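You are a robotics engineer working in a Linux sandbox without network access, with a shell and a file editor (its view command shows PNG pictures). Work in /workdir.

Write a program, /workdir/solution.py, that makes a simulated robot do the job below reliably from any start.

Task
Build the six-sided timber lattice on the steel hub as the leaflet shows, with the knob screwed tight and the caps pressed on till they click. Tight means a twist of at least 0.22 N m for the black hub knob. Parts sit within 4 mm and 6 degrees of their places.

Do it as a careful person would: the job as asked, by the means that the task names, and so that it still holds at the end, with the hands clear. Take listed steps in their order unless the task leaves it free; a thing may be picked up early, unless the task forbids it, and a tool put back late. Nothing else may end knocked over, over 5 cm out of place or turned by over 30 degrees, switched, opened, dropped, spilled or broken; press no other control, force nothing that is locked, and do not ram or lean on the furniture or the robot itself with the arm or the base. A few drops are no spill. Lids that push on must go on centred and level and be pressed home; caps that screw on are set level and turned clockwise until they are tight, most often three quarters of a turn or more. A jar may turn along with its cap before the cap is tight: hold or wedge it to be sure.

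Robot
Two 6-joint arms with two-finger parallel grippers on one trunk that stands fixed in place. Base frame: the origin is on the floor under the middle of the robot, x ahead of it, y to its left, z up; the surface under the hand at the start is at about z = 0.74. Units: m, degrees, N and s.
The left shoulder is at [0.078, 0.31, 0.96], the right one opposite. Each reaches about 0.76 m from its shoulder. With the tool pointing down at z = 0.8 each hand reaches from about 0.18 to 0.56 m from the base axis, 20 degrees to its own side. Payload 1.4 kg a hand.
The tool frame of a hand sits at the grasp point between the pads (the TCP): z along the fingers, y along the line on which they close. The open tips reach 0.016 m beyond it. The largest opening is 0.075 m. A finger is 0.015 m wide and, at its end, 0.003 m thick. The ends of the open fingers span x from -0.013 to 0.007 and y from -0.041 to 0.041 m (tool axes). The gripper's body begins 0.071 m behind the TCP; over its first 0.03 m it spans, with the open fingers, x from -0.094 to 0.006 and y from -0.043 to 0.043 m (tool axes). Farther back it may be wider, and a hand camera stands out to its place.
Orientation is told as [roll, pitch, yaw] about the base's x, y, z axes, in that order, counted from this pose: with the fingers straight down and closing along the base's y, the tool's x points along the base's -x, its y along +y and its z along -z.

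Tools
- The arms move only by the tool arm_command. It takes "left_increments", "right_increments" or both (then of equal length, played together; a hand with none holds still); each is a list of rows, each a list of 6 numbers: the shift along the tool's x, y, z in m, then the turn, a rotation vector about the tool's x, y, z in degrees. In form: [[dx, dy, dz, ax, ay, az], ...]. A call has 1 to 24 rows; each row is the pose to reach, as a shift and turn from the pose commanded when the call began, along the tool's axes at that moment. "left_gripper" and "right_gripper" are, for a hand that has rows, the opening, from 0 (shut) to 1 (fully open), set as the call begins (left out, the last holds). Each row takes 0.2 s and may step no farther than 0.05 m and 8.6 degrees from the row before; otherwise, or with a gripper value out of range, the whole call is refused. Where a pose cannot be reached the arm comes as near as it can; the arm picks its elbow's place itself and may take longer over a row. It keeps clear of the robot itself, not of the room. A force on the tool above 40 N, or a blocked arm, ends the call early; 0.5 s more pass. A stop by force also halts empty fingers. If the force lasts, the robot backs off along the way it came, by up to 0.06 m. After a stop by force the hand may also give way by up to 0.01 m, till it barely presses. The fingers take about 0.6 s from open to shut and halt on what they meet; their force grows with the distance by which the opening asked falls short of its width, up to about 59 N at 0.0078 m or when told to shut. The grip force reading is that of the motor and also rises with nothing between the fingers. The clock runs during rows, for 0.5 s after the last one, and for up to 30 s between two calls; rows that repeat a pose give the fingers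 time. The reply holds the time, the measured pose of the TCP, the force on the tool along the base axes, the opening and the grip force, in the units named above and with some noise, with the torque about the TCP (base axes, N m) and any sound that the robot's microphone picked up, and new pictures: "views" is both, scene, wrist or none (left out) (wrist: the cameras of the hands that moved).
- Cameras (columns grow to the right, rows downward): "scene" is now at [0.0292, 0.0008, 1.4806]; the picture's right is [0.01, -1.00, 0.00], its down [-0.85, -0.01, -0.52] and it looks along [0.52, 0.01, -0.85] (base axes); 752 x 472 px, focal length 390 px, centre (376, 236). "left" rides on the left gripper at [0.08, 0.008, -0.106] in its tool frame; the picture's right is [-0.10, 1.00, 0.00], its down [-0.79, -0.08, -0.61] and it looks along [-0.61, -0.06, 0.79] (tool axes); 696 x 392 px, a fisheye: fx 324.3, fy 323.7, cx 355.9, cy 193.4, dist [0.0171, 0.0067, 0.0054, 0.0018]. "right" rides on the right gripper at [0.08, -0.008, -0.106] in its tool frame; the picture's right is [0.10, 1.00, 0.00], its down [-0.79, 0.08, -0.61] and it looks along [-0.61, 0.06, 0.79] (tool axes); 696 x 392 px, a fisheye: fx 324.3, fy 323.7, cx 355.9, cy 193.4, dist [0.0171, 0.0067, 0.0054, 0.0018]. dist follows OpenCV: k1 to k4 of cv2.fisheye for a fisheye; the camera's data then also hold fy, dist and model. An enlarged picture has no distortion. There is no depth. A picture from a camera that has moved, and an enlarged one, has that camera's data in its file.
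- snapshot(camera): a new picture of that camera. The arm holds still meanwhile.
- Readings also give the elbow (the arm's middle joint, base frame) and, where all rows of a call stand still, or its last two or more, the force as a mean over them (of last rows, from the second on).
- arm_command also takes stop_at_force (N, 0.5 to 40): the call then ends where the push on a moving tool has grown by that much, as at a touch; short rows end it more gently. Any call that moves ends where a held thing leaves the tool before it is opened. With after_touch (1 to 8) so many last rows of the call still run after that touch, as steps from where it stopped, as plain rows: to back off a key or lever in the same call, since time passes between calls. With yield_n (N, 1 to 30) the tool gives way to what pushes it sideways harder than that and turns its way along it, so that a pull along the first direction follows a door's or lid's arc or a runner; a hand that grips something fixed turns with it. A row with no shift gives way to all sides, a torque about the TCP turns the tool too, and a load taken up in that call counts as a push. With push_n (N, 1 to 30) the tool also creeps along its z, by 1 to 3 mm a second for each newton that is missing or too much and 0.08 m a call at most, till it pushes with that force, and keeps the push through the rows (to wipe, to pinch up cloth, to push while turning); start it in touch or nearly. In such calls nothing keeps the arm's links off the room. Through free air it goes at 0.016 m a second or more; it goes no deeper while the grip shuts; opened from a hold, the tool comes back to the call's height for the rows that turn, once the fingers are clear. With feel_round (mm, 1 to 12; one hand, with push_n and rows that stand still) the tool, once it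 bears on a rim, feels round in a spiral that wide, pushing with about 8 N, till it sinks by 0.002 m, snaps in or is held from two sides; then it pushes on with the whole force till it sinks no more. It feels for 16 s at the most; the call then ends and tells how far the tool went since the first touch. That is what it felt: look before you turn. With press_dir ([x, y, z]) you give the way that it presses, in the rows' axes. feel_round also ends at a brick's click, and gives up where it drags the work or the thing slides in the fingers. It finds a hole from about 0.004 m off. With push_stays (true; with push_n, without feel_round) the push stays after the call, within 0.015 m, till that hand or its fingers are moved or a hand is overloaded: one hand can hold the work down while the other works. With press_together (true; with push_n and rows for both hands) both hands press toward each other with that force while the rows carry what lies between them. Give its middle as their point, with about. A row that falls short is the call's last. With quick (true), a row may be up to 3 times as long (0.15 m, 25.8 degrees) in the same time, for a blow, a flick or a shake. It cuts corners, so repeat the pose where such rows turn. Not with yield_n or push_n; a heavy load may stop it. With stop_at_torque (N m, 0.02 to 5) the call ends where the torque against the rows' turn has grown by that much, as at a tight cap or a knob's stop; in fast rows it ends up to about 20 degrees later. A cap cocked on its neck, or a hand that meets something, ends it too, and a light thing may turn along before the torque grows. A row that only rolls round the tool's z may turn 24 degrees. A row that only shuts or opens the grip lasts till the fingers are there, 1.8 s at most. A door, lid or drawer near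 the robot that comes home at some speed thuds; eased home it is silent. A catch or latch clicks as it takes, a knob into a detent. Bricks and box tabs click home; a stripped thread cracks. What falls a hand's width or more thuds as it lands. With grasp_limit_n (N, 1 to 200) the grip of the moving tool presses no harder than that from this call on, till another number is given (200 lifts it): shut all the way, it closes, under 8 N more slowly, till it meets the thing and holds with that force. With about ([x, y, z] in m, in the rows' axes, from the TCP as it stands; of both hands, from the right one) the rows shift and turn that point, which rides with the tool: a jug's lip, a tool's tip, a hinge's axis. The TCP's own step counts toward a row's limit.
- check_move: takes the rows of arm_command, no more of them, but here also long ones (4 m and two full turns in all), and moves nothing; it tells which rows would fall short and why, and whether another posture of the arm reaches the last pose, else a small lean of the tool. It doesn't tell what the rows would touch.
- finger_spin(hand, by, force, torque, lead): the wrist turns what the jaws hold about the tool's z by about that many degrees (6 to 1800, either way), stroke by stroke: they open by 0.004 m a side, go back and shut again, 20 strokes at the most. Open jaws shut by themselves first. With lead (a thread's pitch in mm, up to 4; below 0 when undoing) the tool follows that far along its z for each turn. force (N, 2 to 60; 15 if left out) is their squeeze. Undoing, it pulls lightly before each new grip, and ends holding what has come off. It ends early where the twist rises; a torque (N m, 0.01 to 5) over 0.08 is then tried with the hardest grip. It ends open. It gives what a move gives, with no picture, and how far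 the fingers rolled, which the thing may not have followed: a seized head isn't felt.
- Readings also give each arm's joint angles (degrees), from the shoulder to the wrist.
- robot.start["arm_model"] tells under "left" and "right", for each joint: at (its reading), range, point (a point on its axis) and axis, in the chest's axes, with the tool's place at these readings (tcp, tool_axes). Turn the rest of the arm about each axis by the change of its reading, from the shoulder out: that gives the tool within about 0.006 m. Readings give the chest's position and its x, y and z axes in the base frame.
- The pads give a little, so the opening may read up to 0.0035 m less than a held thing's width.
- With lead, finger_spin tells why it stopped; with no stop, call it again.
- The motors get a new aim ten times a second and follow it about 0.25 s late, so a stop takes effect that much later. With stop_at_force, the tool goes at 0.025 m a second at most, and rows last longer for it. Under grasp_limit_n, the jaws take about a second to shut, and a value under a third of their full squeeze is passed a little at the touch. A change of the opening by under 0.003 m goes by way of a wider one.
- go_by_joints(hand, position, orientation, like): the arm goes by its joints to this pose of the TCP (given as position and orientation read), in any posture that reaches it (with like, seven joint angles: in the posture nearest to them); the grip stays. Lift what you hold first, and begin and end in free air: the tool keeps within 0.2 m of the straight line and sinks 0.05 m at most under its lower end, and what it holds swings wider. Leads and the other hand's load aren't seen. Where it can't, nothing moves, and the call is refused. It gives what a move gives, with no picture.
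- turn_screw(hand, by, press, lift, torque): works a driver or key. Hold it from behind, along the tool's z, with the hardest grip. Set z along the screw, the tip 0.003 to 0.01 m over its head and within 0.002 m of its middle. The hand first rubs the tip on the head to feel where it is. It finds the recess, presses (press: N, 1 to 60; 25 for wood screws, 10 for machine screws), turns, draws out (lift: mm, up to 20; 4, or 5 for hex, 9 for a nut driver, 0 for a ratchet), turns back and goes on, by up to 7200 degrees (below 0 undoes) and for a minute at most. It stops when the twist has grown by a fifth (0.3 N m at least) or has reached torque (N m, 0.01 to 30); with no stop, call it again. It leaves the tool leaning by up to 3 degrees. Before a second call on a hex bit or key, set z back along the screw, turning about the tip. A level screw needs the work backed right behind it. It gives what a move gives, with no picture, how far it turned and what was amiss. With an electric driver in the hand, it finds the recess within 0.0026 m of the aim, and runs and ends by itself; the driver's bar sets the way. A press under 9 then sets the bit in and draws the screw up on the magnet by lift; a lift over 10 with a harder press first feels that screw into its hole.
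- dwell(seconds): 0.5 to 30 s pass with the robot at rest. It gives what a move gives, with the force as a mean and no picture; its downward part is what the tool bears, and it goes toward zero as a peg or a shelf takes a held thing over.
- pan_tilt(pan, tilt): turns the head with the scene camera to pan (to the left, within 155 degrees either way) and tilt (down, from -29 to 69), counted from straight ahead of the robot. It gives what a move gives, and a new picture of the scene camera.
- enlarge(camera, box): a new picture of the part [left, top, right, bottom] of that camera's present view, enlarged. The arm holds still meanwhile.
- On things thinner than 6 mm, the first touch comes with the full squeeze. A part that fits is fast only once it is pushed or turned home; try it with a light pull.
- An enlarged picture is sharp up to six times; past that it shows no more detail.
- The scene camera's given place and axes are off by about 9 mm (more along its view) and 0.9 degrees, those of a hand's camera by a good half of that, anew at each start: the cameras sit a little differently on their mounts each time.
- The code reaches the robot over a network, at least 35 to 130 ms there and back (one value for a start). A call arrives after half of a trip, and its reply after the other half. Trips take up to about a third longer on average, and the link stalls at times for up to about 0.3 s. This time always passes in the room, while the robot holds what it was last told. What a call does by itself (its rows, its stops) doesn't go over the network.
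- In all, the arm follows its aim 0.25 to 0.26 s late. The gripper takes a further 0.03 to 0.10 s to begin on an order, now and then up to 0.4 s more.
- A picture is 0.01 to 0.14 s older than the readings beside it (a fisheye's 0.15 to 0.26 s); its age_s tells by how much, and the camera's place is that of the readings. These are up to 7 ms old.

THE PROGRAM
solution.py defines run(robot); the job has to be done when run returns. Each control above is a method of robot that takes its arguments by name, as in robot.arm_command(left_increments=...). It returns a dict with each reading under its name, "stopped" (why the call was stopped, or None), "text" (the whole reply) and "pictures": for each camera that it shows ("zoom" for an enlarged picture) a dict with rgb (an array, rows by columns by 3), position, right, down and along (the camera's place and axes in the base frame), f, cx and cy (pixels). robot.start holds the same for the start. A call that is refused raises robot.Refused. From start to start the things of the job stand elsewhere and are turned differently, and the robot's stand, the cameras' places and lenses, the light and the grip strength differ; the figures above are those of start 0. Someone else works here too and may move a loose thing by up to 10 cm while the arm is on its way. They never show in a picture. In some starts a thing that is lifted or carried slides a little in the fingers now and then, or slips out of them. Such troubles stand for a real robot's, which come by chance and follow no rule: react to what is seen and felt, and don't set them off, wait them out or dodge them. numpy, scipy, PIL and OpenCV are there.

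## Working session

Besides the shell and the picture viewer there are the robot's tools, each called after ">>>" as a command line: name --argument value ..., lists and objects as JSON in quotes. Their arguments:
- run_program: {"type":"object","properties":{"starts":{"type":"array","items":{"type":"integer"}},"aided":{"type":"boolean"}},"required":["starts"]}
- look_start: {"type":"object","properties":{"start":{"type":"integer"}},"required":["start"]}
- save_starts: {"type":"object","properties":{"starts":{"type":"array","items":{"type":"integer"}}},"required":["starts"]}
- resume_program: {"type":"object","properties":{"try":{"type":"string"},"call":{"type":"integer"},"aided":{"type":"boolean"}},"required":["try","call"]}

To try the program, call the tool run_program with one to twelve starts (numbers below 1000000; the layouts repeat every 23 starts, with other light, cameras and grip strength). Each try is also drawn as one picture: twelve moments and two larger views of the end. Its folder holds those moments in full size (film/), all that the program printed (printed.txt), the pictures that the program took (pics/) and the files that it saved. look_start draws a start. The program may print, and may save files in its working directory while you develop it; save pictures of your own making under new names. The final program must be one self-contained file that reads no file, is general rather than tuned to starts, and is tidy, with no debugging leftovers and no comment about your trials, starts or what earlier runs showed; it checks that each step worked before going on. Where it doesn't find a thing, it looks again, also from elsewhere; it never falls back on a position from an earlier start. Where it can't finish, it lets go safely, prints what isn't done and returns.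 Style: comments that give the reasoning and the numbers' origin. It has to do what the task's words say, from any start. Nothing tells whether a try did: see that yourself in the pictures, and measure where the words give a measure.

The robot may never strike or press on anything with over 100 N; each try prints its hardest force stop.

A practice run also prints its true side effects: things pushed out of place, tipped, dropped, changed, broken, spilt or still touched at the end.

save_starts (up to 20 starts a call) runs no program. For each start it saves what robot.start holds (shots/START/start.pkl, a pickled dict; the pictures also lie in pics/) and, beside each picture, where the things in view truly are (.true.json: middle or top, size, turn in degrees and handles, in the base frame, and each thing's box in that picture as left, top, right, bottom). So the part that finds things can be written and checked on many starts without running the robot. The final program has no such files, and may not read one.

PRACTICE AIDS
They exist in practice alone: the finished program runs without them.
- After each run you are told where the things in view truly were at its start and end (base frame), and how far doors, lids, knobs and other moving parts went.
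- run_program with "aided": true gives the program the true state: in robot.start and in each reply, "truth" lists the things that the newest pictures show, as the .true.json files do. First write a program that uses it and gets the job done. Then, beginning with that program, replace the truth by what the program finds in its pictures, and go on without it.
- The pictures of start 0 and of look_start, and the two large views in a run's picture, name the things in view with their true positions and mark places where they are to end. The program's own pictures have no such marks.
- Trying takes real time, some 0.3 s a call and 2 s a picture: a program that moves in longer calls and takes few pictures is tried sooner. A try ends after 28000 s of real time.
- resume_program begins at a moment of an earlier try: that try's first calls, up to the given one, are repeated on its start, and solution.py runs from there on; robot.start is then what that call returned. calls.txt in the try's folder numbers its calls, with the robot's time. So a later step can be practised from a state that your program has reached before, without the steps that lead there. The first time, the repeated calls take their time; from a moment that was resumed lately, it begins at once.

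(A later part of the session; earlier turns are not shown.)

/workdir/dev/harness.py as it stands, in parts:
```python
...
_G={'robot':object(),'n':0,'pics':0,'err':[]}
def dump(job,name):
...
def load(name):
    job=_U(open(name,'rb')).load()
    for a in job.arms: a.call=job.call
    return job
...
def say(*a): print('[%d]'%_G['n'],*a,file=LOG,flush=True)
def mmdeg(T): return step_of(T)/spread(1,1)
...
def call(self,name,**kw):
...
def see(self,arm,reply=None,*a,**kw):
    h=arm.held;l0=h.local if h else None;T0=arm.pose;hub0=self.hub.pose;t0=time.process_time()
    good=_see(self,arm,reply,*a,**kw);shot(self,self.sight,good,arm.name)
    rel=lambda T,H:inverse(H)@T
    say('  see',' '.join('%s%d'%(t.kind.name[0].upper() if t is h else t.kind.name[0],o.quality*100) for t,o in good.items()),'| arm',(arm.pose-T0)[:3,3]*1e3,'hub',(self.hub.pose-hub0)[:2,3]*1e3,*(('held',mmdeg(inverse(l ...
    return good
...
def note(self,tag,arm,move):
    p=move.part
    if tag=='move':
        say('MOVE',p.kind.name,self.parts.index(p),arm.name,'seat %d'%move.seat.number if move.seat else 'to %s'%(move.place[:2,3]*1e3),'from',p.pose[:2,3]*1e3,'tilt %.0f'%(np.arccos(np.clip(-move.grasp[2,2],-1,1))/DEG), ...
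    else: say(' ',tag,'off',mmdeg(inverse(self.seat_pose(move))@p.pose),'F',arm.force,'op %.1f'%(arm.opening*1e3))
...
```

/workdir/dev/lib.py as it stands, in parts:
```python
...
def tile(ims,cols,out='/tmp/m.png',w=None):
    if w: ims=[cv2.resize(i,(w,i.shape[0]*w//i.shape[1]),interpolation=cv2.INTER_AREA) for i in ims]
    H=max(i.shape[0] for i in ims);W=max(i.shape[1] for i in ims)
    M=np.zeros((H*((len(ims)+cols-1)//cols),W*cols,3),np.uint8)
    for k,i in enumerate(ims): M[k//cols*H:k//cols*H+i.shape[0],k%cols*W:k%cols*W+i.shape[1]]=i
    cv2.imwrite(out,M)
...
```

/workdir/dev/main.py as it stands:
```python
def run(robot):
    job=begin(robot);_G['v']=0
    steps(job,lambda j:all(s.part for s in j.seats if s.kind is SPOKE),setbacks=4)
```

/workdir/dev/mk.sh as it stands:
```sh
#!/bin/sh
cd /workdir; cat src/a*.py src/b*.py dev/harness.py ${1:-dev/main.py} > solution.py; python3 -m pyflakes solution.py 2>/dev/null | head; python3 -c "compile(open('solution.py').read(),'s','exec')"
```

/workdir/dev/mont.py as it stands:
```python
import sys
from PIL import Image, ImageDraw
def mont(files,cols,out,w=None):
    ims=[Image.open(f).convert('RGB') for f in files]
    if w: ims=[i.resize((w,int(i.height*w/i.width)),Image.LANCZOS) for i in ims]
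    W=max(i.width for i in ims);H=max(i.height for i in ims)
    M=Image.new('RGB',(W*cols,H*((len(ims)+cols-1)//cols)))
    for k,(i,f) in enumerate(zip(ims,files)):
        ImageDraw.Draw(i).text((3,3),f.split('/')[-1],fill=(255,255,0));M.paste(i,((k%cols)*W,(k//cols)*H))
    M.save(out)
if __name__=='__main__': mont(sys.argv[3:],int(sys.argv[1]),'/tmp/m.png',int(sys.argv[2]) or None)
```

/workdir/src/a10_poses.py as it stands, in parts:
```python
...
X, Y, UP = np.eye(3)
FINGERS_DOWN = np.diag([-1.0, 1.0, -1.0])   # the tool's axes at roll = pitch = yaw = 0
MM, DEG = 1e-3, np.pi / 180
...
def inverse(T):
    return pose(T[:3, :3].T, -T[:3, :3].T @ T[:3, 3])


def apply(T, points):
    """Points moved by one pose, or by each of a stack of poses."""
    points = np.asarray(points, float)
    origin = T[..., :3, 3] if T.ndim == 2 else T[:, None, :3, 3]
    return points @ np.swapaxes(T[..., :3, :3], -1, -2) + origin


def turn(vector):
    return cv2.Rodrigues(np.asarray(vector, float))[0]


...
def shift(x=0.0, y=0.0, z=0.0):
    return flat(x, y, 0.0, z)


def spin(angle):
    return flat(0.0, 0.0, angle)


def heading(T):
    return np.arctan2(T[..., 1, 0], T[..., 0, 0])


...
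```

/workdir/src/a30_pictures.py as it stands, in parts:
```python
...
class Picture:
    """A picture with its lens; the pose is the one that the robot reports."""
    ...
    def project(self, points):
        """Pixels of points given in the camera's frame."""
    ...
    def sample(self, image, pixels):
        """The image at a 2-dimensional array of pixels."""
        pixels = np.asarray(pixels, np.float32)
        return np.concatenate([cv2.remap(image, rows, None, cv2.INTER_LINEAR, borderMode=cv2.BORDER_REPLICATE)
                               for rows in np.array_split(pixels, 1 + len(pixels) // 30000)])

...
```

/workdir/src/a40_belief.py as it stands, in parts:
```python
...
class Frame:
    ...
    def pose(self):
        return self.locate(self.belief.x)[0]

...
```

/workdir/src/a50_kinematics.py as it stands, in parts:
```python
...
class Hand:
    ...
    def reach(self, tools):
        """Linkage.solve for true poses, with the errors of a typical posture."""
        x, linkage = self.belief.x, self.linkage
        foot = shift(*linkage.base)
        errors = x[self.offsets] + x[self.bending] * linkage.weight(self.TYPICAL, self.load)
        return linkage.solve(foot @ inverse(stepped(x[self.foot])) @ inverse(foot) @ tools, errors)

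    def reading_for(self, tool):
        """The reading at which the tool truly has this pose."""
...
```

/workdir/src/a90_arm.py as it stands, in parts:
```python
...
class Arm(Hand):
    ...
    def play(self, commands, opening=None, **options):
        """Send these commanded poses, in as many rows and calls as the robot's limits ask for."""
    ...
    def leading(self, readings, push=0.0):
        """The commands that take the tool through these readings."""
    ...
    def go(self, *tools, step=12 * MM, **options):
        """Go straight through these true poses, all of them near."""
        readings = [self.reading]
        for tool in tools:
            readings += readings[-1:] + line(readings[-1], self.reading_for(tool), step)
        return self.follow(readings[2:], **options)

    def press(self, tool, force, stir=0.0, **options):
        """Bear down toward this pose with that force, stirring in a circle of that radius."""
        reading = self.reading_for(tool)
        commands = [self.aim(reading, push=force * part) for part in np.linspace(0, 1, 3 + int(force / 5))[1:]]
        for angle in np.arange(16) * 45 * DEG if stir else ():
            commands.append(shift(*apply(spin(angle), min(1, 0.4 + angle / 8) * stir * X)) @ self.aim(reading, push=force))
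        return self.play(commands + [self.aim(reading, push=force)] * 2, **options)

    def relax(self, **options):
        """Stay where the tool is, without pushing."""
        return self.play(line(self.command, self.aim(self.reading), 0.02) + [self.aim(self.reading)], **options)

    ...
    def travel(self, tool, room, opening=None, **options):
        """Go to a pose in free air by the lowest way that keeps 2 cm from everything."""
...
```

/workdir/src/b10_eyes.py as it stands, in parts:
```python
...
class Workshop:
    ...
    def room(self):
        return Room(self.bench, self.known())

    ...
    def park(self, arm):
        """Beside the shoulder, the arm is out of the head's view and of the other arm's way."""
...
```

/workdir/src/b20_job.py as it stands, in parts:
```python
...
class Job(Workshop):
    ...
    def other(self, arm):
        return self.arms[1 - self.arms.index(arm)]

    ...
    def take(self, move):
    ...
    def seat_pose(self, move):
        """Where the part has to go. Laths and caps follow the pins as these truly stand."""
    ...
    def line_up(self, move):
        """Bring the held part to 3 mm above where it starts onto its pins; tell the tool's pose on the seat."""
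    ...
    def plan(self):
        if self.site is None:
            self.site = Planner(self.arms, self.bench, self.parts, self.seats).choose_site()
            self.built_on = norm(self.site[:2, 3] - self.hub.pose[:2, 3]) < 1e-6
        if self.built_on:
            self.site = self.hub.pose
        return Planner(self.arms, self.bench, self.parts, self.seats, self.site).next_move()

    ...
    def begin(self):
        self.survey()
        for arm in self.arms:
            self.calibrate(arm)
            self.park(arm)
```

```bash
cd /workdir; grep -v "  see" runs/014_start0/log.txt | cut -c1-130 | head -60; echo; sed -n '/^\[7[0-9]\] MOVE/,/^\[9[0-9]\] MOVE/p' runs/014_start2/log.txt; grep after runs/014_start2/log.txt; ls runs/014_start2/state*
```

```text
[38] begun 20
[38] MOVE spoke 3 left to [320.2 398.8] from [518.4  55.3] tilt 12 at [ 2.3 -0.0 25.0] w 22 cost 6.2 t 72.3
[52] MOVE hub 0 right to [419.5  20.0] from [459.1 -99.1] tilt 12 at [-2.2  0.6 42.4] w 8 cost 0.2 t 110.6
[66] MOVE spoke 5 left seat 5 from [432.7 275.7] tilt 12 at [-17.3   0.0  25.0] w 22 cost 0.7 t 149.0
[78]   lined off [ 0.3  0.2 18.0 -0.0  0.0 -0.1] F [-5.6  3.5 -0.4] op 21.2
[79]   down off [ 0.1 -1.1  7.3 -0.4 -0.2  0.0] F [ 1.4 -1.2  1.8] op 21.2
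[80]   pressed off [-0.9 -0.2  1.7 -0.3 -0.2  0.1] F [-0.3  0.5  1.4] op 21.2
[85]   after True off [0.2 0.3 0.1 0.1 0.1 0.1] F [-9.5  6.4 -1.0] op 35.5
[85] MOVE spoke 1 left seat 0 from [339.8 237.8] tilt 0 at [ 0.0  0.0 24.0] w 22 cost 1.0 t 204.5
[96]   lined off [-0.1  0.3 17.7  0.1 -0.0 -0.2] F [ 2.9 -2.1 -2.0] op 21.5
[97]   down off [ 0.2  0.5 -0.1  0.2 -0.0  0.3] F [-0.1  0.4  0.1] op 21.5
[98]   pressed off [-0.7  0.7 -1.5  0.2  0.2  0.2] F [-0.5  0.5  3.1] op 21.5
[103]   after True off [-0.8 -0.2 -1.6 -0.1  0.3  0.2] F [-1.6  1.0  0.4] op 35.2
[103] MOVE spoke 4 left seat 1 from [458.3 428.2] tilt 12 at [-12.7  -0.0  25.0] w 22 cost 0.2 t 251.8
[117]   lined off [ 0.4  0.4 18.1 -0.2 -0.2 -0.0] F [ 0.6 -0.9 -0.1] op 21.4
[118]   down off [ 0.4  0.5  2.9  0.2  0.1 -0.1] F [-1.6  1.2 -1.6] op 21.4
[119]   pressed off [ 1.0  1.2 -0.4  0.1 -0.0 -0.2] F [ 0.7 -0.6  2.9] op 21.4
[124]   after True off [-0.4  0.3 -0.8  0.2  0.2  0.1] F [-3.8  2.4 -0.2] op 35.5
[124] MOVE spoke 3 left seat 2 from [321.6 399.8] tilt 0 at [ 0.0  0.0 24.0] w 22 cost 0.7 t 306.7
[138]   lined off [ 0.1  0.2 19.1 -0.0  0.1 -0.2] F [ 0.4  0.8 -0.4] op 21.3
[139]   down off [ 0.8  1.5  2.1  0.3 -0.0 -0.1] F [ 4.1 -3.3 -1.1] op 21.3
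[140]   pressed off [-0.3 -0.2 -0.3  0.1  0.1  0.1] F [-0.5  0.9  2.7] op 21.3
[145]   after True off [-0.7  0.3 -0.4  0.1  0.1  0.0] F [ 0.9 -1.4 -0.2] op 35.5
[145] MOVE spoke 2 left seat 4 from [594.5 426.1] tilt 36 at [-21.5   0.0  24.8] w 22 cost 3.0 t 356.7
[158]   lined off [-2.5  0.1 16.8  0.0  0.5  0.0] F [ 0.9  0.4 -0.8] op 21.2
[159]   down off [ 0.5 -0.7  3.2  0.0 -0.1 -0.1] F [-0.6  0.4 -0.7] op 21.2
[160]   pressed off [-0.4 -0.2  0.2  0.1 -0.3 -0.0] F [ 2.5 -1.6  1.2] op 21.2
[165]   after True off [ 0.0  0.3 -0.4 -0.2 -0.2  0.3] F [ 4.4 -3.0 -0.5] op 35.2
[165] MOVE spoke 6 left to [522.3 430.2] from [820.2 212.2] tilt 60 at [59.3 -6.1 45.6] w 8 cost 16.0 t 409.6
[178] MOVE spoke 6 left seat 3 from [523.0 430.3] tilt 12 at [-17.3   0.0  25.0] w 22 cost 0.8 t 444.0
[189]   lined off [-0.4 -0.2 17.8  0.0  0.1  0.1] F [-0.5  0.8 -0.5] op 21.5
[190]   down off [ 1.5  0.1  2.1  0.0 -0.1  0.0] F [ 5.2 -5.5 -1.5] op 21.5
[191]   pressed off [ 0.2 -0.9 -0.9 -0.2  0.0  0.0] F [ 1.1 -0.6  2.7] op 21.5
[196]   after True off [ 0.3  0.3  0.3 -0.1  0.2 -0.1] F [ 0.2  0.1 -0.8] op 35.3

[76] MOVE cap 16 left to [334.0 211.2] from [368.5  81.8] tilt 0 at [ 0.0  0.0 18.5] w 19 cost 0.9 t 187.6
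[79]   see h82 c71 c81 s89 c85 s58 c86 l96 s76 l90 | arm [-0.5 -0.1 -1.2] hub [ 0.2 -0.1] 1.4s
[84] SETBACK the fingers have missed a cap
[88] MOVE cap 16 left to [334.0 211.2] from [320.4  47.9] tilt 0 at [ 0.0  0.0 18.5] w 19 cost 1.0 t 221.8
[90]   see h70 c71 c79 s72 c81 s68 c84 l80 l85 s60 | arm [ 0.0  1.1 -0.9] hub [-0.0  0.0] 1.5s
[96]   see C80 s86 s78 s82 c88 s90 l79 l74 l88 | arm [ 1.8  0.6 -0.1] hub [0.1 0.0] held [-0.2 -0.1 -0.9 -0.4  1.1  0.0] 1.4s
[100] MOVE cap 17 right to [ 363.2 -219.8] from [324.3  -6.9] tilt 0 at [ 0.0  0.0 18.5] w 19 cost 1.1 t 252.9
[103]   see h78 c73 s84 c85 c86 c90 s88 l89 | arm [ 1.4  0.3 -0.4] hub [ 0.3 -0.0] 1.2s
[109]   see C77 l83 l87 l79 c79 s84 c92 s89 | arm [0.5 0.2 0.5] hub [0.1 0.1] held [ 0.6  0.1 -0.4 -1.0  0.3 -0.0] 1.4s
[113] MOVE hub 0 left to [370.0   0.0] from [512.0  48.5] tilt 24 at [ 0.0  4.5 42.7] w 8 cost 0.6 t 289.2
[116]   see h74 c76 c86 l84 s70 l98 l84 k63 l91 l66 | arm [-1.9  0.3  0.1] hub [-0.1 -0.3] 1.3s
[121]   see H76 c83 c81 l88 l90 l92 s60 k51 l73 l67 | arm [-0.9  0.3  0.0] hub [-0.9  0.5] held [ 0.1 -0.0  0.2  0.1 -0.3  0.0] 1.6s
[125] MOVE spoke 1 right seat 0 from [257.1  69.8] tilt 12 at [-17.3   0.0  25.0] w 22 cost 0.2 t 323.0
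[129]   see h80 s83 c86 c80 c84 c84 s54 | arm [ 0.5 -1.6 -0.7] hub [ 0.5 -0.0] 1.3s
[134]   see S97 h78 c84 c88 s84 s95 c91 s89 | arm [ 0.2  0.1 -0.1] hub [-0.1 -0.2] held [ 0.3 -0.1 -0.4 -0.1 -0.2  0.2] 1.5s
[136]   see S95 h77 c88 c90 s95 s96 c84 s92 | arm [ 0.4 -0.3  0.0] hub [-0.0 -0.1] held [ 0.1  0.0 -0.1  0.1 -0.0  0.0] 1.3s
[139]   lined off [-0.3 -0.2 17.1 -0.0  0.1  0.1] F [-4.8 -4.3 -1.0] op 21.2
[140]   down off [ 0.6 -1.6  1.4 -0.0  0.0 -0.2] F [-5.0 -5.8  0.5] op 21.2
[141]   pressed off [ 0.6 -0.8 -1.7 -0.0  0.0 -0.1] F [-0.4 -0.0  3.0] op 21.2
[142]   see S90 h78 c86 c91 s95 s97 c86 s79 | arm [-0.5 -0.1 -0.0] hub [ 0.1 -0.1] held [ 0.1 -0.0 -0.1 -0.0 -0.0 -0.0] 1.2s
[142]   seen off [ 1.1 -0.5 -0.7 -0.0 -0.1 -0.2] F [ 5.5  6.0 -0.9] op 21.2
[146]   see s91 c56 c86 c90 s83 s98 c82 c84 s87 | arm [-0.1  0.6  0.4] hub [0.2 0.2] 1.6s
[146]   after True off [ 0.3 -0.1 -0.5  0.0  0.0 -0.1] F [-1.8 -3.1  0.3] op 35.3
[146] MOVE spoke 4 left seat 5 from [368.8 488.1] tilt 12 at [-17.3   0.0  25.0] w 22 cost 0.3 t 377.0
[149]   see s94 s66 s64 c76 s74 | arm [-0.4  0.2 -0.4] hub [-0.1 -0.1] 0.9s
[155]   see S90 s80 h78 c79 s69 c81 c85 l92 l92 s72 l84 | arm [-0.2  0.4  0.1] hub [-0.4 -0.4] held [ 0.5 -0.0  0.6  0.1 -0.1  0.1] 1.8s
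[157]   see S92 h71 s82 c87 c88 l90 c79 l93 l69 s66 l83 | arm [-1.5 -0.4  0.3] hub [-0.0 -0.1] held [ 0.2  0.1  0.0  0.2 -0.1  0.0] 1.6s
[159]   lined off [-0.0  0.3 18.3 -0.1  0.1  0.1] F [-0.1 -0.4  0.0] op 21.6
[160]   down off [ 0.4 -0.0 -0.9  0.0 -0.0  0.1] F [-4.1  3.4  0.2] op 21.6
[161]   pressed off [ 0.4  0.5 -1.4  0.3  0.2  0.1] F [-2.3  1.1  3.0] op 21.6
[162]   see S93 h81 s87 c78 c88 l91 l90 l93 s74 l61 | arm [-0.3 -0.3  0.1] hub [-0.0  0.1] held [ 0.2  0.0 -0.2  0.1 -0.0  0.0] 1.8s
[162]   seen off [ 0.8  0.2 -0.7  0.3  0.0  0.0] F [ 1.0 -1.3  0.0] op 21.6
[166]   see s95 s89 c80 c87 l91 c82 l93 l83 s71 l75 | arm [-1.2  0.4 -0.3] hub [ 0.1 -0.1] 1.5s
[166]   after True off [ 0.4  0.1 -0.4  0.2  0.1 -0.0] F [ 3.4 -3.1  0.6] op 35.1
[166] MOVE spoke 5 left seat 4 from [522.7 474.2] tilt 12 at [-17.3   0.0  25.0] w 22 cost 0.4 t 432.7
[167]   see s68 s82 | arm [0.2 0.3 0.9] hub [0.0 0.0] 0.6s
[174]   see S88 s72 h73 s83 c87 l83 | arm [-0.8  0.0  0.1] hub [-0.0  0.1] held [ 0.9  0.0 -0.7  0.1 -0.2  0.3] 1.4s
[176]   see S93 h85 s81 l77 | arm [-0.7  0.4 -0.1] hub [0.1 0.0] held [ 0.3  0.1 -0.3  0.2 -0.1 -0.0] 1.0s
[179]   lined off [-1.9 -0.6 16.0  0.0  0.2 -0.1] F [ 3.5 -2.3 -1.4] op 21.3
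[180]   down off [ 0.1  0.3  0.4 -0.0 -0.1  0.3] F [-4.4  4.8 -0.1] op 21.3
[181]   pressed off [ 0.8 -1.1 -1.5 -0.0 -0.0  0.0] F [-2.0  2.3  2.1] op 21.3
[182]   see S93 h72 s84 l93 | arm [ 0.7  0.5 -0.4] hub [-0.0 -0.1] held [ 0.2  0.0 -0.2  0.0 -0.1  0.0] 0.9s
[182]   seen off [ 1.8 -0.2  0.0  0.0 -0.2  0.2] F [ 4.9 -2.9 -0.6] op 21.3
[186]   see s88 s86 l90 l92 | arm [-0.7 -0.2  0.3] hub [0.1 0.5] 1.5s
[186]   after True off [-0.3  0.0 -0.3  0.2  0.4 -0.1] F [-5.7  5.6 -0.6] op 35.3
[186] MOVE spoke 2 left seat 3 from [413.1 293.5] tilt 0 at [-15.0   0.0  24.0] w 22 cost 0.5 t 481.1
[187]   see h87 s88 c85 s75 c84 c85 c84 s82 l90 l76 | arm [-0.3 -1.4  0.1] hub [-0.2  0.1] 1.5s
[194]   see S67 s91 h74 s78 s78 c78 l84 c81 l91 l90 l75 | arm [-2.2 -0.5  0.3] hub [ 0.0 -0.2] held [ 0.0 -0.1 -0.9 -0.1  0.4  0.0] 1.7s
[196]   see S75 h88 s80 c88 l79 l94 l96 k68 l62 l85 | arm [-0.6  0.6 -1.1] hub [ 0.0 -0.3] held [ 0.1  0.1 -0.3  0.3 -0.0 -0.0] 1.5s
[199]   lined off [-1.2 -0.0 18.2  0.1  0.1  0.1] F [ 3.4 -5.8 -1.3] op 21.5
[200]   down off [ 0.1  0.8  0.4 -0.0  0.1  0.0] F [ 1.1 -2.9 -0.8] op 21.5
[201]   pressed off [-0.0 -0.1 -2.2 -0.2 -0.2  0.1] F [ 0.4 -1.1  2.7] op 21.5
[202]   see S71 h67 s76 c87 l82 l89 k66 l60 l77 | arm [-0.9 -0.4  0.5] hub [ 0.2 -0.0] held [ 0.0 -0.1 -0.0 -0.2 -0.0  0.0] 1.4s
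[202]   seen off [-0.0  0.2  1.0 -0.5  0.0  0.1] F [-2.8  3.1  0.2] op 21.5
[206]   see s78 h83 s81 c83 l79 l91 l99 k57 l65 l82 | arm [ 0.2 -0.5  0.2] hub [ 0.0 -0.3] 1.7s
[206]   after True off [-0.0  0.0 -1.1 -0.3 -0.2  0.4] F [-1.0  1.6 -0.2] op 35.4
[206] MOVE spoke 3 left seat 1 from [290.3 262.9] tilt 0 at [ 0.0  0.0 24.0] w 22 cost 0.8 t 529.3
[207]   see s90 s90 s81 c82 c79 c85 c78 l72 l99 | arm [-1.4 -0.0 -1.4] hub [-0.1 -0.2] 1.3s
[212]   see S79 s77 h83 s85 s86 c74 | arm [ 0.5  0.3 -0.3] hub [-0.2  0.1] held [-0.5  0.1  0.2  0.1  0.2 -0.0] 1.4s
[214]   see S71 s94 c79 | arm [ 0.0 -0.7  0.0] hub [-0.0  0.0] held [-0.0  0.0  0.0 -0.1  0.0 -0.1] 0.9s
[217]   lined off [-0.2 -0.8 17.8 -0.1 -0.0  0.0] F [-0.5 -0.3 -0.3] op 21.3
[218]   down off [ 0.3 -0.0  0.7 -0.0  0.1 -0.0] F [-0.9  0.9 -0.1] op 21.3
[219]   pressed off [-0.3 -0.6 -0.4  0.1  0.2 -0.0] F [-1.8  1.0  3.0] op 21.3
[220]   see S73 s89 c63 | arm [-0.3 -0.5  0.1] hub [0.0 0.0] held [-0.0 -0.0  0.1 -0.0  0.0  0.0] 0.8s
[220]   seen off [-0.4  0.0 -0.1  0.0  0.1  0.0] F [-0.8 -0.3 -0.3] op 21.3
[224]   see s76 h84 s86 s77 s95 s88 c79 | arm [ 0.2  0.2 -0.1] hub [-0.4 -0.0] 1.5s
[224]   after True off [-0.5 -0.1 -0.9 -0.1  0.0 -0.2] F [-1.2  1.0  0.3] op 35.5
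[224] MOVE spoke 6 left to [434.8 249.9] from [755.6 260.5] tilt 54 at [53.5  8.8 46.7] w 8 cost 10.1 t 573.7
[226]   see s70 | arm [-0.6 -0.9  0.7] hub [-0.0 -0.0] 0.3s
[234]   see S73 c62 | arm [-0.1 -1.0 -0.4] hub [0.0 0.0] held [ 1.2 -0.0  0.8  2.6 -0.1 -1.2] 0.5s
[238] MOVE spoke 6 left seat 2 from [436.0 250.7] tilt 0 at [ 0.0  0.0 24.0] w 22 cost 0.3 t 613.0
[240]   see s84 s81 h86 s71 s83 s82 s73 c78 c69 c82 | arm [-0.6 -0.6  0.1] hub [-0.2  0.3] 1.8s
[247]   see S71 s79 h78 s69 s83 s89 s87 c72 c77 l79 c66 | arm [0.7 0.8 0.1] hub [0.1 0.0] held [ 0.5  0.0 -0.0 -0.0 -0.2  0.1] 1.9s
[249]   see S69 s91 s89 c82 c77 c82 l89 c74 l83 l99 k64 | arm [ 0.3  0.7 -0.1] hub [ 0.1 -0.0] held [-0.2  0.0 -0.2 -0.1  0.1 -0.1] 1.7s
[252]   lined off [ 0.4 -0.6 17.8 -0.1 -0.2  0.0] F [-1.4  0.8 -0.4] op 21.4
[253]   down off [ 0.8  0.1  0.2 -0.0 -0.1 -0.0] F [-0.4  0.0 -0.9] op 21.4
[254]   pressed off [ 0.1 -0.1 -0.2 -0.1  0.0 -0.0] F [-0.9  1.0  3.5] op 21.4
[255]   see S76 s94 s86 c81 c83 c62 l91 c76 l72 l96 k50 | arm [0.4 0.2 0.1] hub [ 0.0 -0.0] held [-0.2 -0.0  0.0 -0.0  0.1  0.0] 1.5s
[255]   seen off [-0.1  0.4  0.5 -0.1  0.1 -0.1] F [-1.4  1.5 -1.5] op 21.4
[259]   see s80 s82 s91 s86 s77 c81 c85 c84 l90 l87 | arm [0.2 0.3 0.2] hub [ 0.0 -0.3] 1.1s
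[259]   after True off [ 0.0  0.2  0.2 -0.0 -0.3 -0.1] F [-1.2  0.5 -0.3] op 35.3
[146]   after True off [ 0.3 -0.1 -0.5  0.0  0.0 -0.1] F [-1.8 -3.1  0.3] op 35.3
[166]   after True off [ 0.4  0.1 -0.4  0.2  0.1 -0.0] F [ 3.4 -3.1  0.6] op 35.1
[186]   after True off [-0.3  0.0 -0.3  0.2  0.4 -0.1] F [-5.7  5.6 -0.6] op 35.3
[206]   after True off [-0.0  0.0 -1.1 -0.3 -0.2  0.4] F [-1.0  1.6 -0.2] op 35.4
[224]   after True off [-0.5 -0.1 -0.9 -0.1  0.0 -0.2] F [-1.2  1.0  0.3] op 35.5
[259]   after True off [ 0.0  0.2  0.2 -0.0 -0.3 -0.1] F [-1.2  0.5 -0.3] op 35.3
runs/014_start2/state_100.pkl
runs/014_start2/state_113.pkl
runs/014_start2/state_125.pkl
runs/014_start2/state_146.pkl
runs/014_start2/state_166.pkl
runs/014_start2/state_186.pkl
runs/014_start2/state_206.pkl
runs/014_start2/state_224.pkl
runs/014_start2/state_238.pkl
runs/014_start2/state_259.pkl
runs/014_start2/state_36.pkl
runs/014_start2/state_49.pkl
runs/014_start2/state_62.pkl
runs/014_start2/state_76.pkl
runs/014_start2/state_84.pkl
```

```bash
cd /workdir; cat > dev/m1.py <<'E'
def run(robot):
    job=begin(robot,'/workdir/runs/014_start2/state_259.pkl');_G['v']=1
    move=job.plan();arm=move.arm;job.note('move',arm,move);job.take(move)
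    tool=job.line_up(move)
    say('q',arm.joints/DEG)
    arm.go(tool,step=4*MM,wait=0,free=False);job.note('down',arm,move)
    arm.press(tool,5);job.note('pressed',arm,move)
    job.see(arm,arm.relax(views='wrist'));job.note('seen',arm,move)
    hub0=job.hub.pose
    for k in range(5):
        T=arm.pose;c=job.seat_pose(move)[:3,3];tools=[shift(*c)@spin(-a*DEG)@shift(*-c)@shift(*(c-move.part.pose[:3,3])[:2])@T for a in np.arange(5,21,5)]
        cmd=arm.leading([arm.reading_for(t) for t in tools],10);arm.play(cmd+cmd[-1:]*2);job.note('turned',arm,move);say('q',arm.joints/DEG)
    job.see(arm,arm.relax(views='wrist'));job.note('seen',arm,move);say('hub',mmdeg(inverse(hub0)@job.hub.pose))
    dump(job,'state_%d.pkl'%_G['n'])
E
sh dev/mk.sh dev/m1.py
```

```text
(no output)
```

>>> resume_program --try "014_start2" --call 259

```text
start 2: the program ran to its end; ended at 720 s after 23 calls; force stops 0; side effects: cell knob is still touched; picture: runs/015_start2/film.png
truly, at the start (base frame, m): steel hub middle [0.511, 0.044, 0.76], turned -1.0 degrees; dark spoke middle [0.365, 0.483, 0.77], turned 39.0 degrees; dark spoke middle [0.255, 0.065, 0.77], turned 66.0 degrees; dark spoke middle [0.519, 0.47, 0.77], turned 56.0 degrees; dark spoke middle [0.753, 0.257, 0.77], turned 106.0 degrees; dark spoke middle [0.41, 0.289, 0.77], turned -47.0 degrees; dark spoke middle [0.288, 0.258, 0.77], turned 77.0 degrees; pale lath middle [0.269, -0.312, 0.745], turned -98.0 degrees; pale lath middle [0.363, -0.162, 0.745], turned 116.0 degrees; pale lath middle [0.509, -0.178, 0.745], turned -99.0 degrees; pale lath middle [0.236, -0.112, 0.745], turned -90.0 degrees; pale lath middle [0.563, -0.395, 0.745], turned 30.0 degrees; pale lath middle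 [0.426, -0.358, 0.745], turned -103.0 degrees; orange pin cap middle [0.23, 0.225, 0.748], turned -50.0 degrees; orange pin cap middle [0.23, 0.164, 0.748], turned -88.0 degrees; orange pin cap middle [0.55, 0.264, 0.748], turned 103.0 degrees
truly, at the end (base frame, m): steel hub middle [0.368, -0.005, 0.761], turned -11.0 degrees; dark spoke middle [0.46, -0.021, 0.77], turned -10.0 degrees; dark spoke middle [0.429, 0.066, 0.77], turned 50.0 degrees; dark spoke middle [0.4, -0.092, 0.77], turned -70.0 degrees; dark spoke middle [0.277, 0.012, 0.77], turned 170.0 degrees; dark spoke middle [0.308, -0.075, 0.77], turned -130.0 degrees; dark spoke middle [0.337, 0.083, 0.77], turned 110.0 degrees; pale lath middle [0.269, -0.312, 0.745], turned -98.0 degrees; pale lath middle [0.479, -0.537, 0.745], turned -150.0 degrees; pale lath middle [0.533, -0.261, 0.745], turned 133.0 degrees; pale lath middle [0.302, -0.527, 0.745], turned 124.0 degrees; pale lath middle [0.563, -0.395, 0.745], turned 30.0 degrees; pale lath middle [0.426, -0.358, 0.745], turned -103.0 degrees; orange pin cap middle [0.23, 0.225, 0.748], turned -50.0 degrees; orange pin cap middle [0.23, 0.164, 0.748], turned -88.0 degrees; orange pin cap middle [0.55, 0.264, 0.748], turned 103.0 degrees
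```

```bash
cd /workdir; cat runs/015_start2/log.txt | cut -c1-170; python3 dev/mont.py 2 696 $(ls runs/015_start2/s0*.jpg | head -4)
```

```text
[259] MOVE knob 7 right seat 0 from [ 391.0 -496.1] tilt 0 at [ 0.0  0.0 24.0] w 46 cost 0.2 t 0
[260]     . l 24 op 35.4 ff 0 F [0.1, -0.9, -1.4] M [0.01, -0.02, 0.05] pos [142.4 552.5 997.8] t 673.5
[261]     . l 4 op 35.4 ff 0 F [0.6, -0.5, 0.0] M [0.01, 0.02, -0.03] pos [ 126.8  555.4 1002.9] t 674.9
[262]     . r 17 op 58.4 ff 0 F [-5.6, 2.8, -0.1] M [0.01, -0.07, 0.04] pos [ 385.9 -505.2  831.9] t 679.2
[262]   see k76 l77 l93 l86 l88 l88 | arm [1.5 1.4 0.0] hub [0.0 0.3] 1.0s
[263]     . r 5 op 58.4 ff 0 F [-0.3, 0.2, 0.7] M [-0.04, 0.0, -0.01] pos [ 386.4 -506.9  795.6] t 681.9
[264]     . r 6 op 58.4 ff 0 F [3.0, -1.1, -1.2] M [0.01, 0.05, -0.03] pos [ 384.3 -506.3  765.1] t 683.7
[265]     . r 3 op 58.4 ff 0 F [0.4, 0.4, 1.3] M [-0.03, -0.04, 0.01] pos [ 386.3 -506.0  765.6] t 684.9
[266]     . r 3 op 42.3 ff 59 F [1.7, -0.3, 1.2] M [0.03, -0.02, 0.03] pos [ 387.2 -506.2  765.5] t 686.3
[267]     . r 4 op 42.3 ff 60 F [-0.1, 0.6, -0.7] M [-0.03, -0.02, -0.01] pos [ 386.2 -505.5  792.2] t 687.7
[268]     . r 24 op 42.3 ff 60 F [-2.9, -3.4, -0.9] M [0.06, 0.0, -0.02] pos [369.9   0.2 862.4] t 693.6
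[268]   see K64 h81 s80 s92 s89 s83 s79 s88 c82 c85 c86 | arm [0.7 0.3 0.2] hub [-0.2 -0.1] held [ 0.5 -0.2 -0.4 -1.6 -3.5 -0.0] 1.5s
[269]     . r 4 op 42.3 ff 60 F [-1.1, -1.7, 0.1] M [0.0, 0.0, -0.01] pos [370.3   2.6 829.5] t 696.6
[270]     . r 6 op 42.3 ff 60 F [2.4, 2.2, -1.3] M [0.03, -0.01, -0.01] pos [369.4   2.2 811.3] t 698.4
[270]   see K62 h85 s89 s58 s73 s79 s75 c84 c88 c86 l86 | arm [ 0.1 -0.1 -0.4] hub [-0.0  0.1] held [ 0.2 -0.0 -0.1 -0.4 -0.8 -0.0] 1.5s
[271]     . r 3 op 42.3 ff 59 F [4.0, 3.4, -1.9] M [-0.07, 0.02, -0.02] pos [371.5   3.9 814.8] t 701.1
[272]     . r 3 op 42.3 ff 60 F [-3.4, -5.0, -0.8] M [-0.02, -0.03, 0.02] pos [370.7   4.1 812.7] t 702.2
[273]     . r 3 op 42.3 ff 60 F [-1.0, 0.2, -0.9] M [0.0, 0.0, 0.01] pos [368.3   3.9 810.8] t 703.5
[273]   lined off [-0.3  1.8 14.3  0.2  0.1  0.0] F [-1.0  0.2 -0.9] op 42.3
[273] q [44.5 57.9 57.8 67.7 91.5  6.7]
[274]     . r 5 op 42.3 ff 60 F [1.7, 2.1, 3.4] M [0.04, -0.03, -0.02] pos [369.6   3.8 804.5] t 705.1
[274]   down off [ 0.2  0.3  8.0 -0.3 -0.3  0.0] F [1.7 2.1 3.4] op 42.3
[275]     . r 5 op 42.3 ff 60 F [-0.2, -1.0, 6.3] M [0.05, -0.08, 0.01] pos [369.1   4.1 803.8] t 706.7
[275]   pressed off [ 0.2  0.9  7.3 -0.4 -0.3  0.0] F [-0.7 -0.6  7.4] op 42.3
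[276]     . r 3 op 42.3 ff 59 F [0.1, 0.3, -0.3] M [-0.01, 0.0, 0.0] pos [368.6   3.6 805.0] t 707.9
[276]   see K58 h84 s70 s76 s61 s62 s70 c92 c80 c89 l87 | arm [ 0.6 -0.6  0.1] hub [-0.1  0.1] held [ 0.2 -0.1  0.0 -0.5 -0.8 -0.0] 1.5s
[276]   seen off [-0.7  0.2  8.6 -0.8 -0.9  0.0] F [ 0.1  0.3 -0.3] op 42.3
[277]     . r 6 op 42.0 ff 58 F [-2.8, -2.4, 8.3] M [0.31, -0.14, 0.04] pos [368.5   1.5 800.4] t 711.2
[277]   turned off [ -1.6   0.6   5.0  -0.4  -0.7 -19.8] F [1.5 1.1 9.0] op 42.0
[277] q [42.0 56.5 62.7 63.7 90.1 23.8]
[278]     . r 6 op 42.0 ff 59 F [1.5, 1.2, 10.1] M [-0.08, -0.04, 0.05] pos [368.5   0.5 799.4] t 713.1
[278]   turned off [ -1.1   0.9   4.9  -0.2  -0.5 -39.7] F [2.7 2.4 9.5] op 42.0
[278] q [39.8 53.6 68.4 60.3 88.6 41.6]
[279]     . r 6 op 42.0 ff 58 F [0.4, 2.2, 10.0] M [-0.08, -0.13, 0.08] pos [368.0  -0.0 798.9] t 714.9
[279]   turned off [ -0.6   1.1   4.9  -0.2  -0.2 -59.3] F [1.8 2.3 9.9] op 42.0
[279] q [38.2 49.7 75.9 55.7 87.5 59.6]
[280]     . r 6 op 42.0 ff 59 F [0.7, 1.0, 9.9] M [0.28, -0.33, 0.05] pos [366.9   0.2 798.7] t 716.8
[280]   turned off [  0.1   1.9   5.0   0.0   0.1 -78.7] F [-0.1  0.2  9.4] op 42.0
[280] q [37.3 45.4 84.1 50.5 86.6 78.0]
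[281]     . r 6 op 42.0 ff 59 F [0.5, 2.5, 10.3] M [0.03, -0.42, 0.06] pos [366.0   0.9 798.8] t 718.6
[281]   turned off [  1.0   2.4   4.9   0.3   0.1 -97.8] F [1.7 1.8 9.4] op 42.0
[281] q [37.2 40.8 92.4 44.9 86.2 97.1]
[282]     . r 3 op 42.0 ff 59 F [1.5, 1.1, 0.9] M [-0.01, -0.18, -0.02] pos [366.9   1.4 800.5] t 719.8
[282]   see K67 h86 s92 s53 s95 s65 s63 c80 l94 | arm [-0.3 -0.3 -0.3] hub [0.0 0.1] held [ 0.9 -0.5  1.8 -2.6  4.0  2.2] 1.6s
[282]   seen off [  0.8   1.0   8.2   2.0   4.9 -94.8] F [1.5 1.1 0.9] op 42.0
[282] hub [ 0.0  0.0  0.0  0.0  0.0 -0.2]
```

View /tmp/m.png

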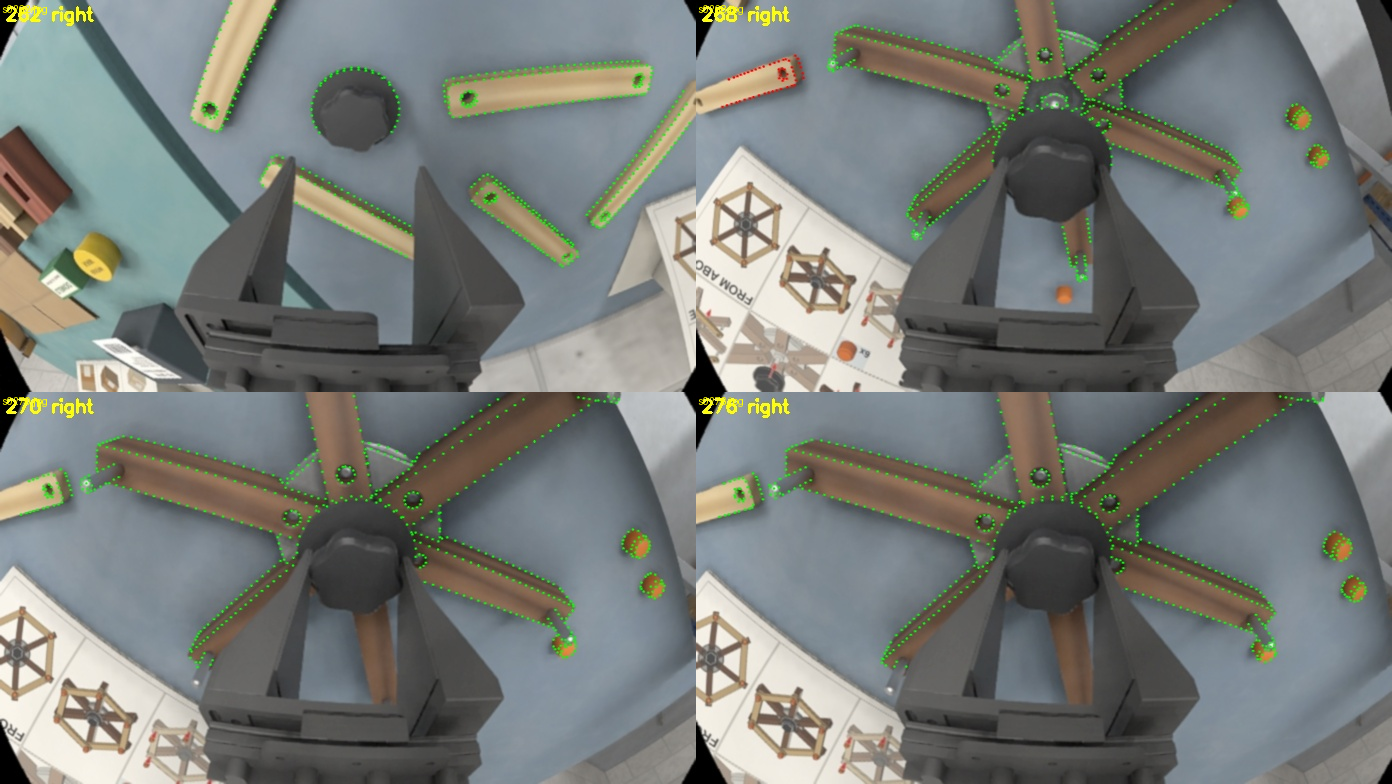

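```bash
cd /workdir; cat > dev/m1.py <<'E'
def run(robot):
    job=begin(robot,'/workdir/runs/014_start2/state_259.pkl')
    move=job.plan();arm=move.arm;job.park(job.other(arm));knob=move.part;out=[]
    for yaw,tilt,dx,h in ((0,0,0,.03),(70,0,-.03,.04),(-60,30,-.0,.03),(20,-25,-.05,.05),(0,50,.02,.02)):
        T=shift(*knob.pose[:3,3])@spin(heading(knob.pose@move.grasp@spin(np.pi))+yaw*DEG)@shift(dx,0,h+.03)@pose(turn(-tilt*DEG*Y)@FINGERS_DOWN)
        if arm.reach(T[None])[1][0]<0: say('no reach');continue
        job.see(arm,arm.travel(T,job.room(),.075,wait=4,views='wrist'))
        p=job.sight.picture;c=p.project(apply(inverse(arm.camera.pose)@knob.pose,(0,0,.012)));c=np.clip(c,(100,75),(596,317))
        z=job.call('enlarge',camera=arm.name,box=[int(c[0]-100),int(c[1]-75),int(c[0]+100),int(c[1]+75)])['pictures']['zoom']
        out.append((z,arm.camera.pose@inverse(p.pose)@Picture(z).pose,knob.pose))
    pickle.dump(out,open('knob.pkl','wb'))
E
sh dev/mk.sh dev/m1.py
```

```text
(no output)
```

>>> resume_program --try "014_start2" --call 259

```text
start 2: the program ran to its end; ended at 720 s after 15 calls; force stops 0; side effects: none; picture: runs/016_start2/film.png
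truly, at the start (base frame, m): steel hub middle [0.511, 0.044, 0.76], turned -1.0 degrees; dark spoke middle [0.365, 0.483, 0.77], turned 39.0 degrees; dark spoke middle [0.255, 0.065, 0.77], turned 66.0 degrees; dark spoke middle [0.519, 0.47, 0.77], turned 56.0 degrees; dark spoke middle [0.753, 0.257, 0.77], turned 106.0 degrees; dark spoke middle [0.41, 0.289, 0.77], turned -47.0 degrees; dark spoke middle [0.288, 0.258, 0.77], turned 77.0 degrees; pale lath middle [0.269, -0.312, 0.745], turned -98.0 degrees; pale lath middle [0.363, -0.162, 0.745], turned 116.0 degrees; pale lath middle [0.509, -0.178, 0.745], turned -99.0 degrees; pale lath middle [0.236, -0.112, 0.745], turned -90.0 degrees; pale lath middle [0.563, -0.395, 0.745], turned 30.0 degrees; pale lath middle [0.426, -0.358, 0.745], turned -103.0 degrees; orange pin cap middle [0.23, 0.225, 0.748], turned -50.0 degrees; orange pin cap middle [0.23, 0.164, 0.748], turned -88.0 degrees; orange pin cap middle [0.55, 0.264, 0.748], turned 103.0 degrees
truly, at the end (base frame, m): steel hub middle [0.368, -0.005, 0.76], turned -10.0 degrees; dark spoke middle [0.46, -0.021, 0.77], turned -10.0 degrees; dark spoke middle [0.429, 0.066, 0.77], turned 50.0 degrees; dark spoke middle [0.4, -0.092, 0.77], turned -70.0 degrees; dark spoke middle [0.277, 0.012, 0.77], turned 170.0 degrees; dark spoke middle [0.308, -0.075, 0.77], turned -130.0 degrees; dark spoke middle [0.337, 0.083, 0.77], turned 110.0 degrees; pale lath middle [0.269, -0.312, 0.745], turned -98.0 degrees; pale lath middle [0.479, -0.537, 0.745], turned -150.0 degrees; pale lath middle [0.533, -0.261, 0.745], turned 133.0 degrees; pale lath middle [0.302, -0.527, 0.745], turned 124.0 degrees; pale lath middle [0.563, -0.395, 0.745],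 turned 30.0 degrees; pale lath middle [0.426, -0.358, 0.745], turned -103.0 degrees; orange pin cap middle [0.23, 0.225, 0.748], turned -50.0 degrees; orange pin cap middle [0.23, 0.164, 0.748], turned -88.0 degrees; orange pin cap middle [0.55, 0.264, 0.748], turned 103.0 degrees
```

```bash
cd /workdir/dev; cat ../runs/016_start2/log.txt | cut -c1-150; python3 - <<'E'
from lib import *
O=pickle.load(open('../runs/016_start2/knob.pkl','rb'))
tile([(255*(o[0]['rgb'][...,::-1]/255.)**.55).astype(np.uint8) for o in O],3,w=460);print(O[0][0]['rgb'].shape)
E
```

```text
[262]   see k88 l85 l66 l88 l90 l87 | arm [ 0.1  0.7 -0.4] hub [0.0 0.3] 0.9s
[264]   see s79 s77 s69 s92 k86 l78 l63 l90 l80 | arm [ 0.6  0.1 -0.7] hub [-0.1  0.2] 1.4s
[267]   see k95 l81 l87 l91 | arm [ 0.2  0.9 -0.1] hub [-0.0  0.0] 0.7s
[270]   see s98 k77 l76 l84 l79 c78 l92 | arm [ 0.1  0.1 -0.5] hub [-0.0 -0.0] 0.9s
[273]   see k94 l91 l93 l97 l93 l88 | arm [ 0.3 -1.1  1.9] hub [0.0 0.0] 0.9s
(696, 696, 3)
```

View /tmp/m.png

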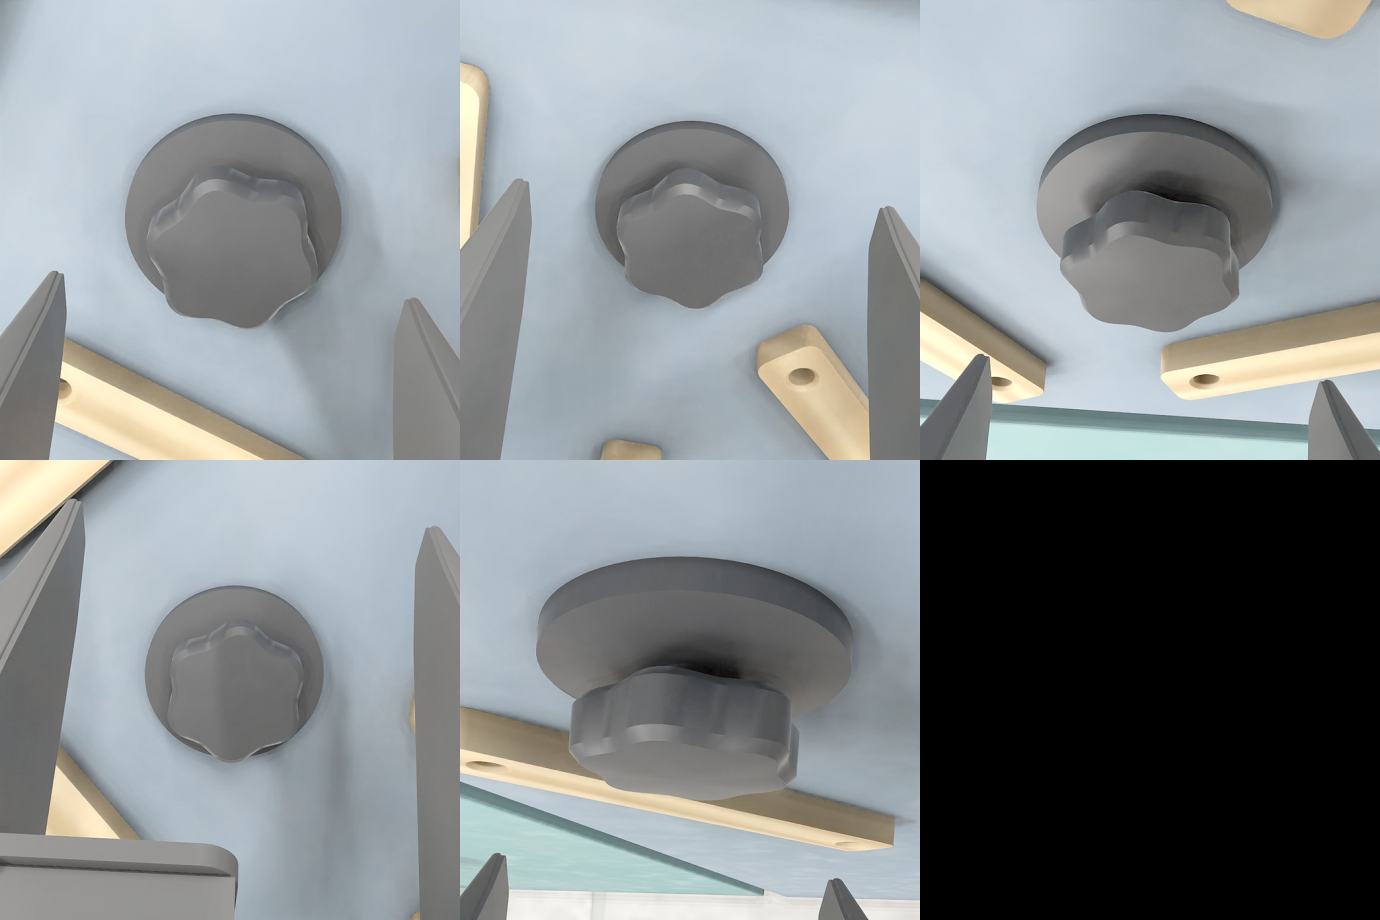

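```bash
cd /workdir/dev; cat > t_knob.py <<'E'
from lib import *
from scipy.optimize import differential_evolution,minimize
O=pickle.load(open('../runs/016_start2/knob.pkl','rb'));K=O[-1][2]
P=[Picture(o[0]) for o in O];G=[]
for p in P:
    g=np.log(p.colour.mean(2)+8);gx,gy=cv2.Sobel(g,cv2.CV_32F,1,0),cv2.Sobel(g,cv2.CV_32F,0,1);m=np.hypot(gx,gy);G.append(m/(m+.12))
th=np.arange(0,360,3)*DEG
def curves(v,i):
    R,t,r0,a,zb,zs,ch,cz,yaw=v[:9]*np.r_[[MM]*8,DEG];T=inverse(O[i][1])@shift(*v[9+2*i:11+2*i]*MM)@K;eye=inverse(T)[:3,3]
    out=np.c_[np.cos(th),np.sin(th),0*th];face=((eye-R*out)*out).sum(1)>0;r=r0+a*np.cos(6*(th-yaw))
    C=[(R*out)[face],(R*out+t*UP)[((eye-R*out)*out).sum(1)>-.03],(r[:,None]*out+zb*UP)[face],(r[:,None]*out+zs*UP),((r-ch)[:,None]*out+(zs+cz)*UP)]
    return [P[i].project(apply(T,c)) for c in C]
def cost(v,b):
    return -sum(P[i].sample(GB[b][i],c[None]).mean() for i in range(5) for c in curves(v,i))
GB={b:[cv2.GaussianBlur(g,(0,0),b) for g in G] for b in (4,2,1)}
best=min((minimize(cost,np.r_[29,5,21.5,1.3,zb,zb+10,1.5,1.5,y,np.zeros(10)],args=(4,),method='Powell',options=dict(maxiter=3),bounds=[(27,31),(3,7),(19,24),(.7,2.5),(zb-3,zb+3),(zb+7,zb+13),(1,2.5),(1,2.5),(y-10,y+10)]+[(-2,2)]*10) for y in range(0,60,15) for zb in (13,17)),key=lambda r:r.fun)
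v=best.x
for b in (2,1): v=minimize(cost,v,args=(b,),method='Powell',bounds=[(x-1.,x+1.) for x in v]).x;print(v,cost(v,b))
ims=[]
for i in (0,2,4):
    im=np.ascontiguousarray((255*(O[i][0]['rgb'][...,::-1]/255.)**.55).astype(np.uint8))
    for c in curves(v,i):
        for p in c: cv2.circle(im,tuple(int(a) for a in p*16),14,(0,0,255),-1,cv2.LINE_AA,4)
    ims.append(im[120:540,100:620])
tile(ims,3)
E
OMP_NUM_THREADS=1 python3 t_knob.py
```

```text
[29.0513  2.0001 20.3052  1.4457 13.7479 21.9645  1.5461  2.0334 49.7936  0.1661  0.5971  0.2726 -0.8337  0.3703  0.2062  0.0545 -0.2206 -0.0474 -0.4233] -16.805481
[29.0019  1.0024 20.3772  1.4375 13.8938 21.9428  1.7715  2.0792 49.7303  0.1124  0.5757  0.2702 -0.8309  0.3351  0.1855 -0.0568 -0.2178 -0.0742 -0.4419] -18.823084
```

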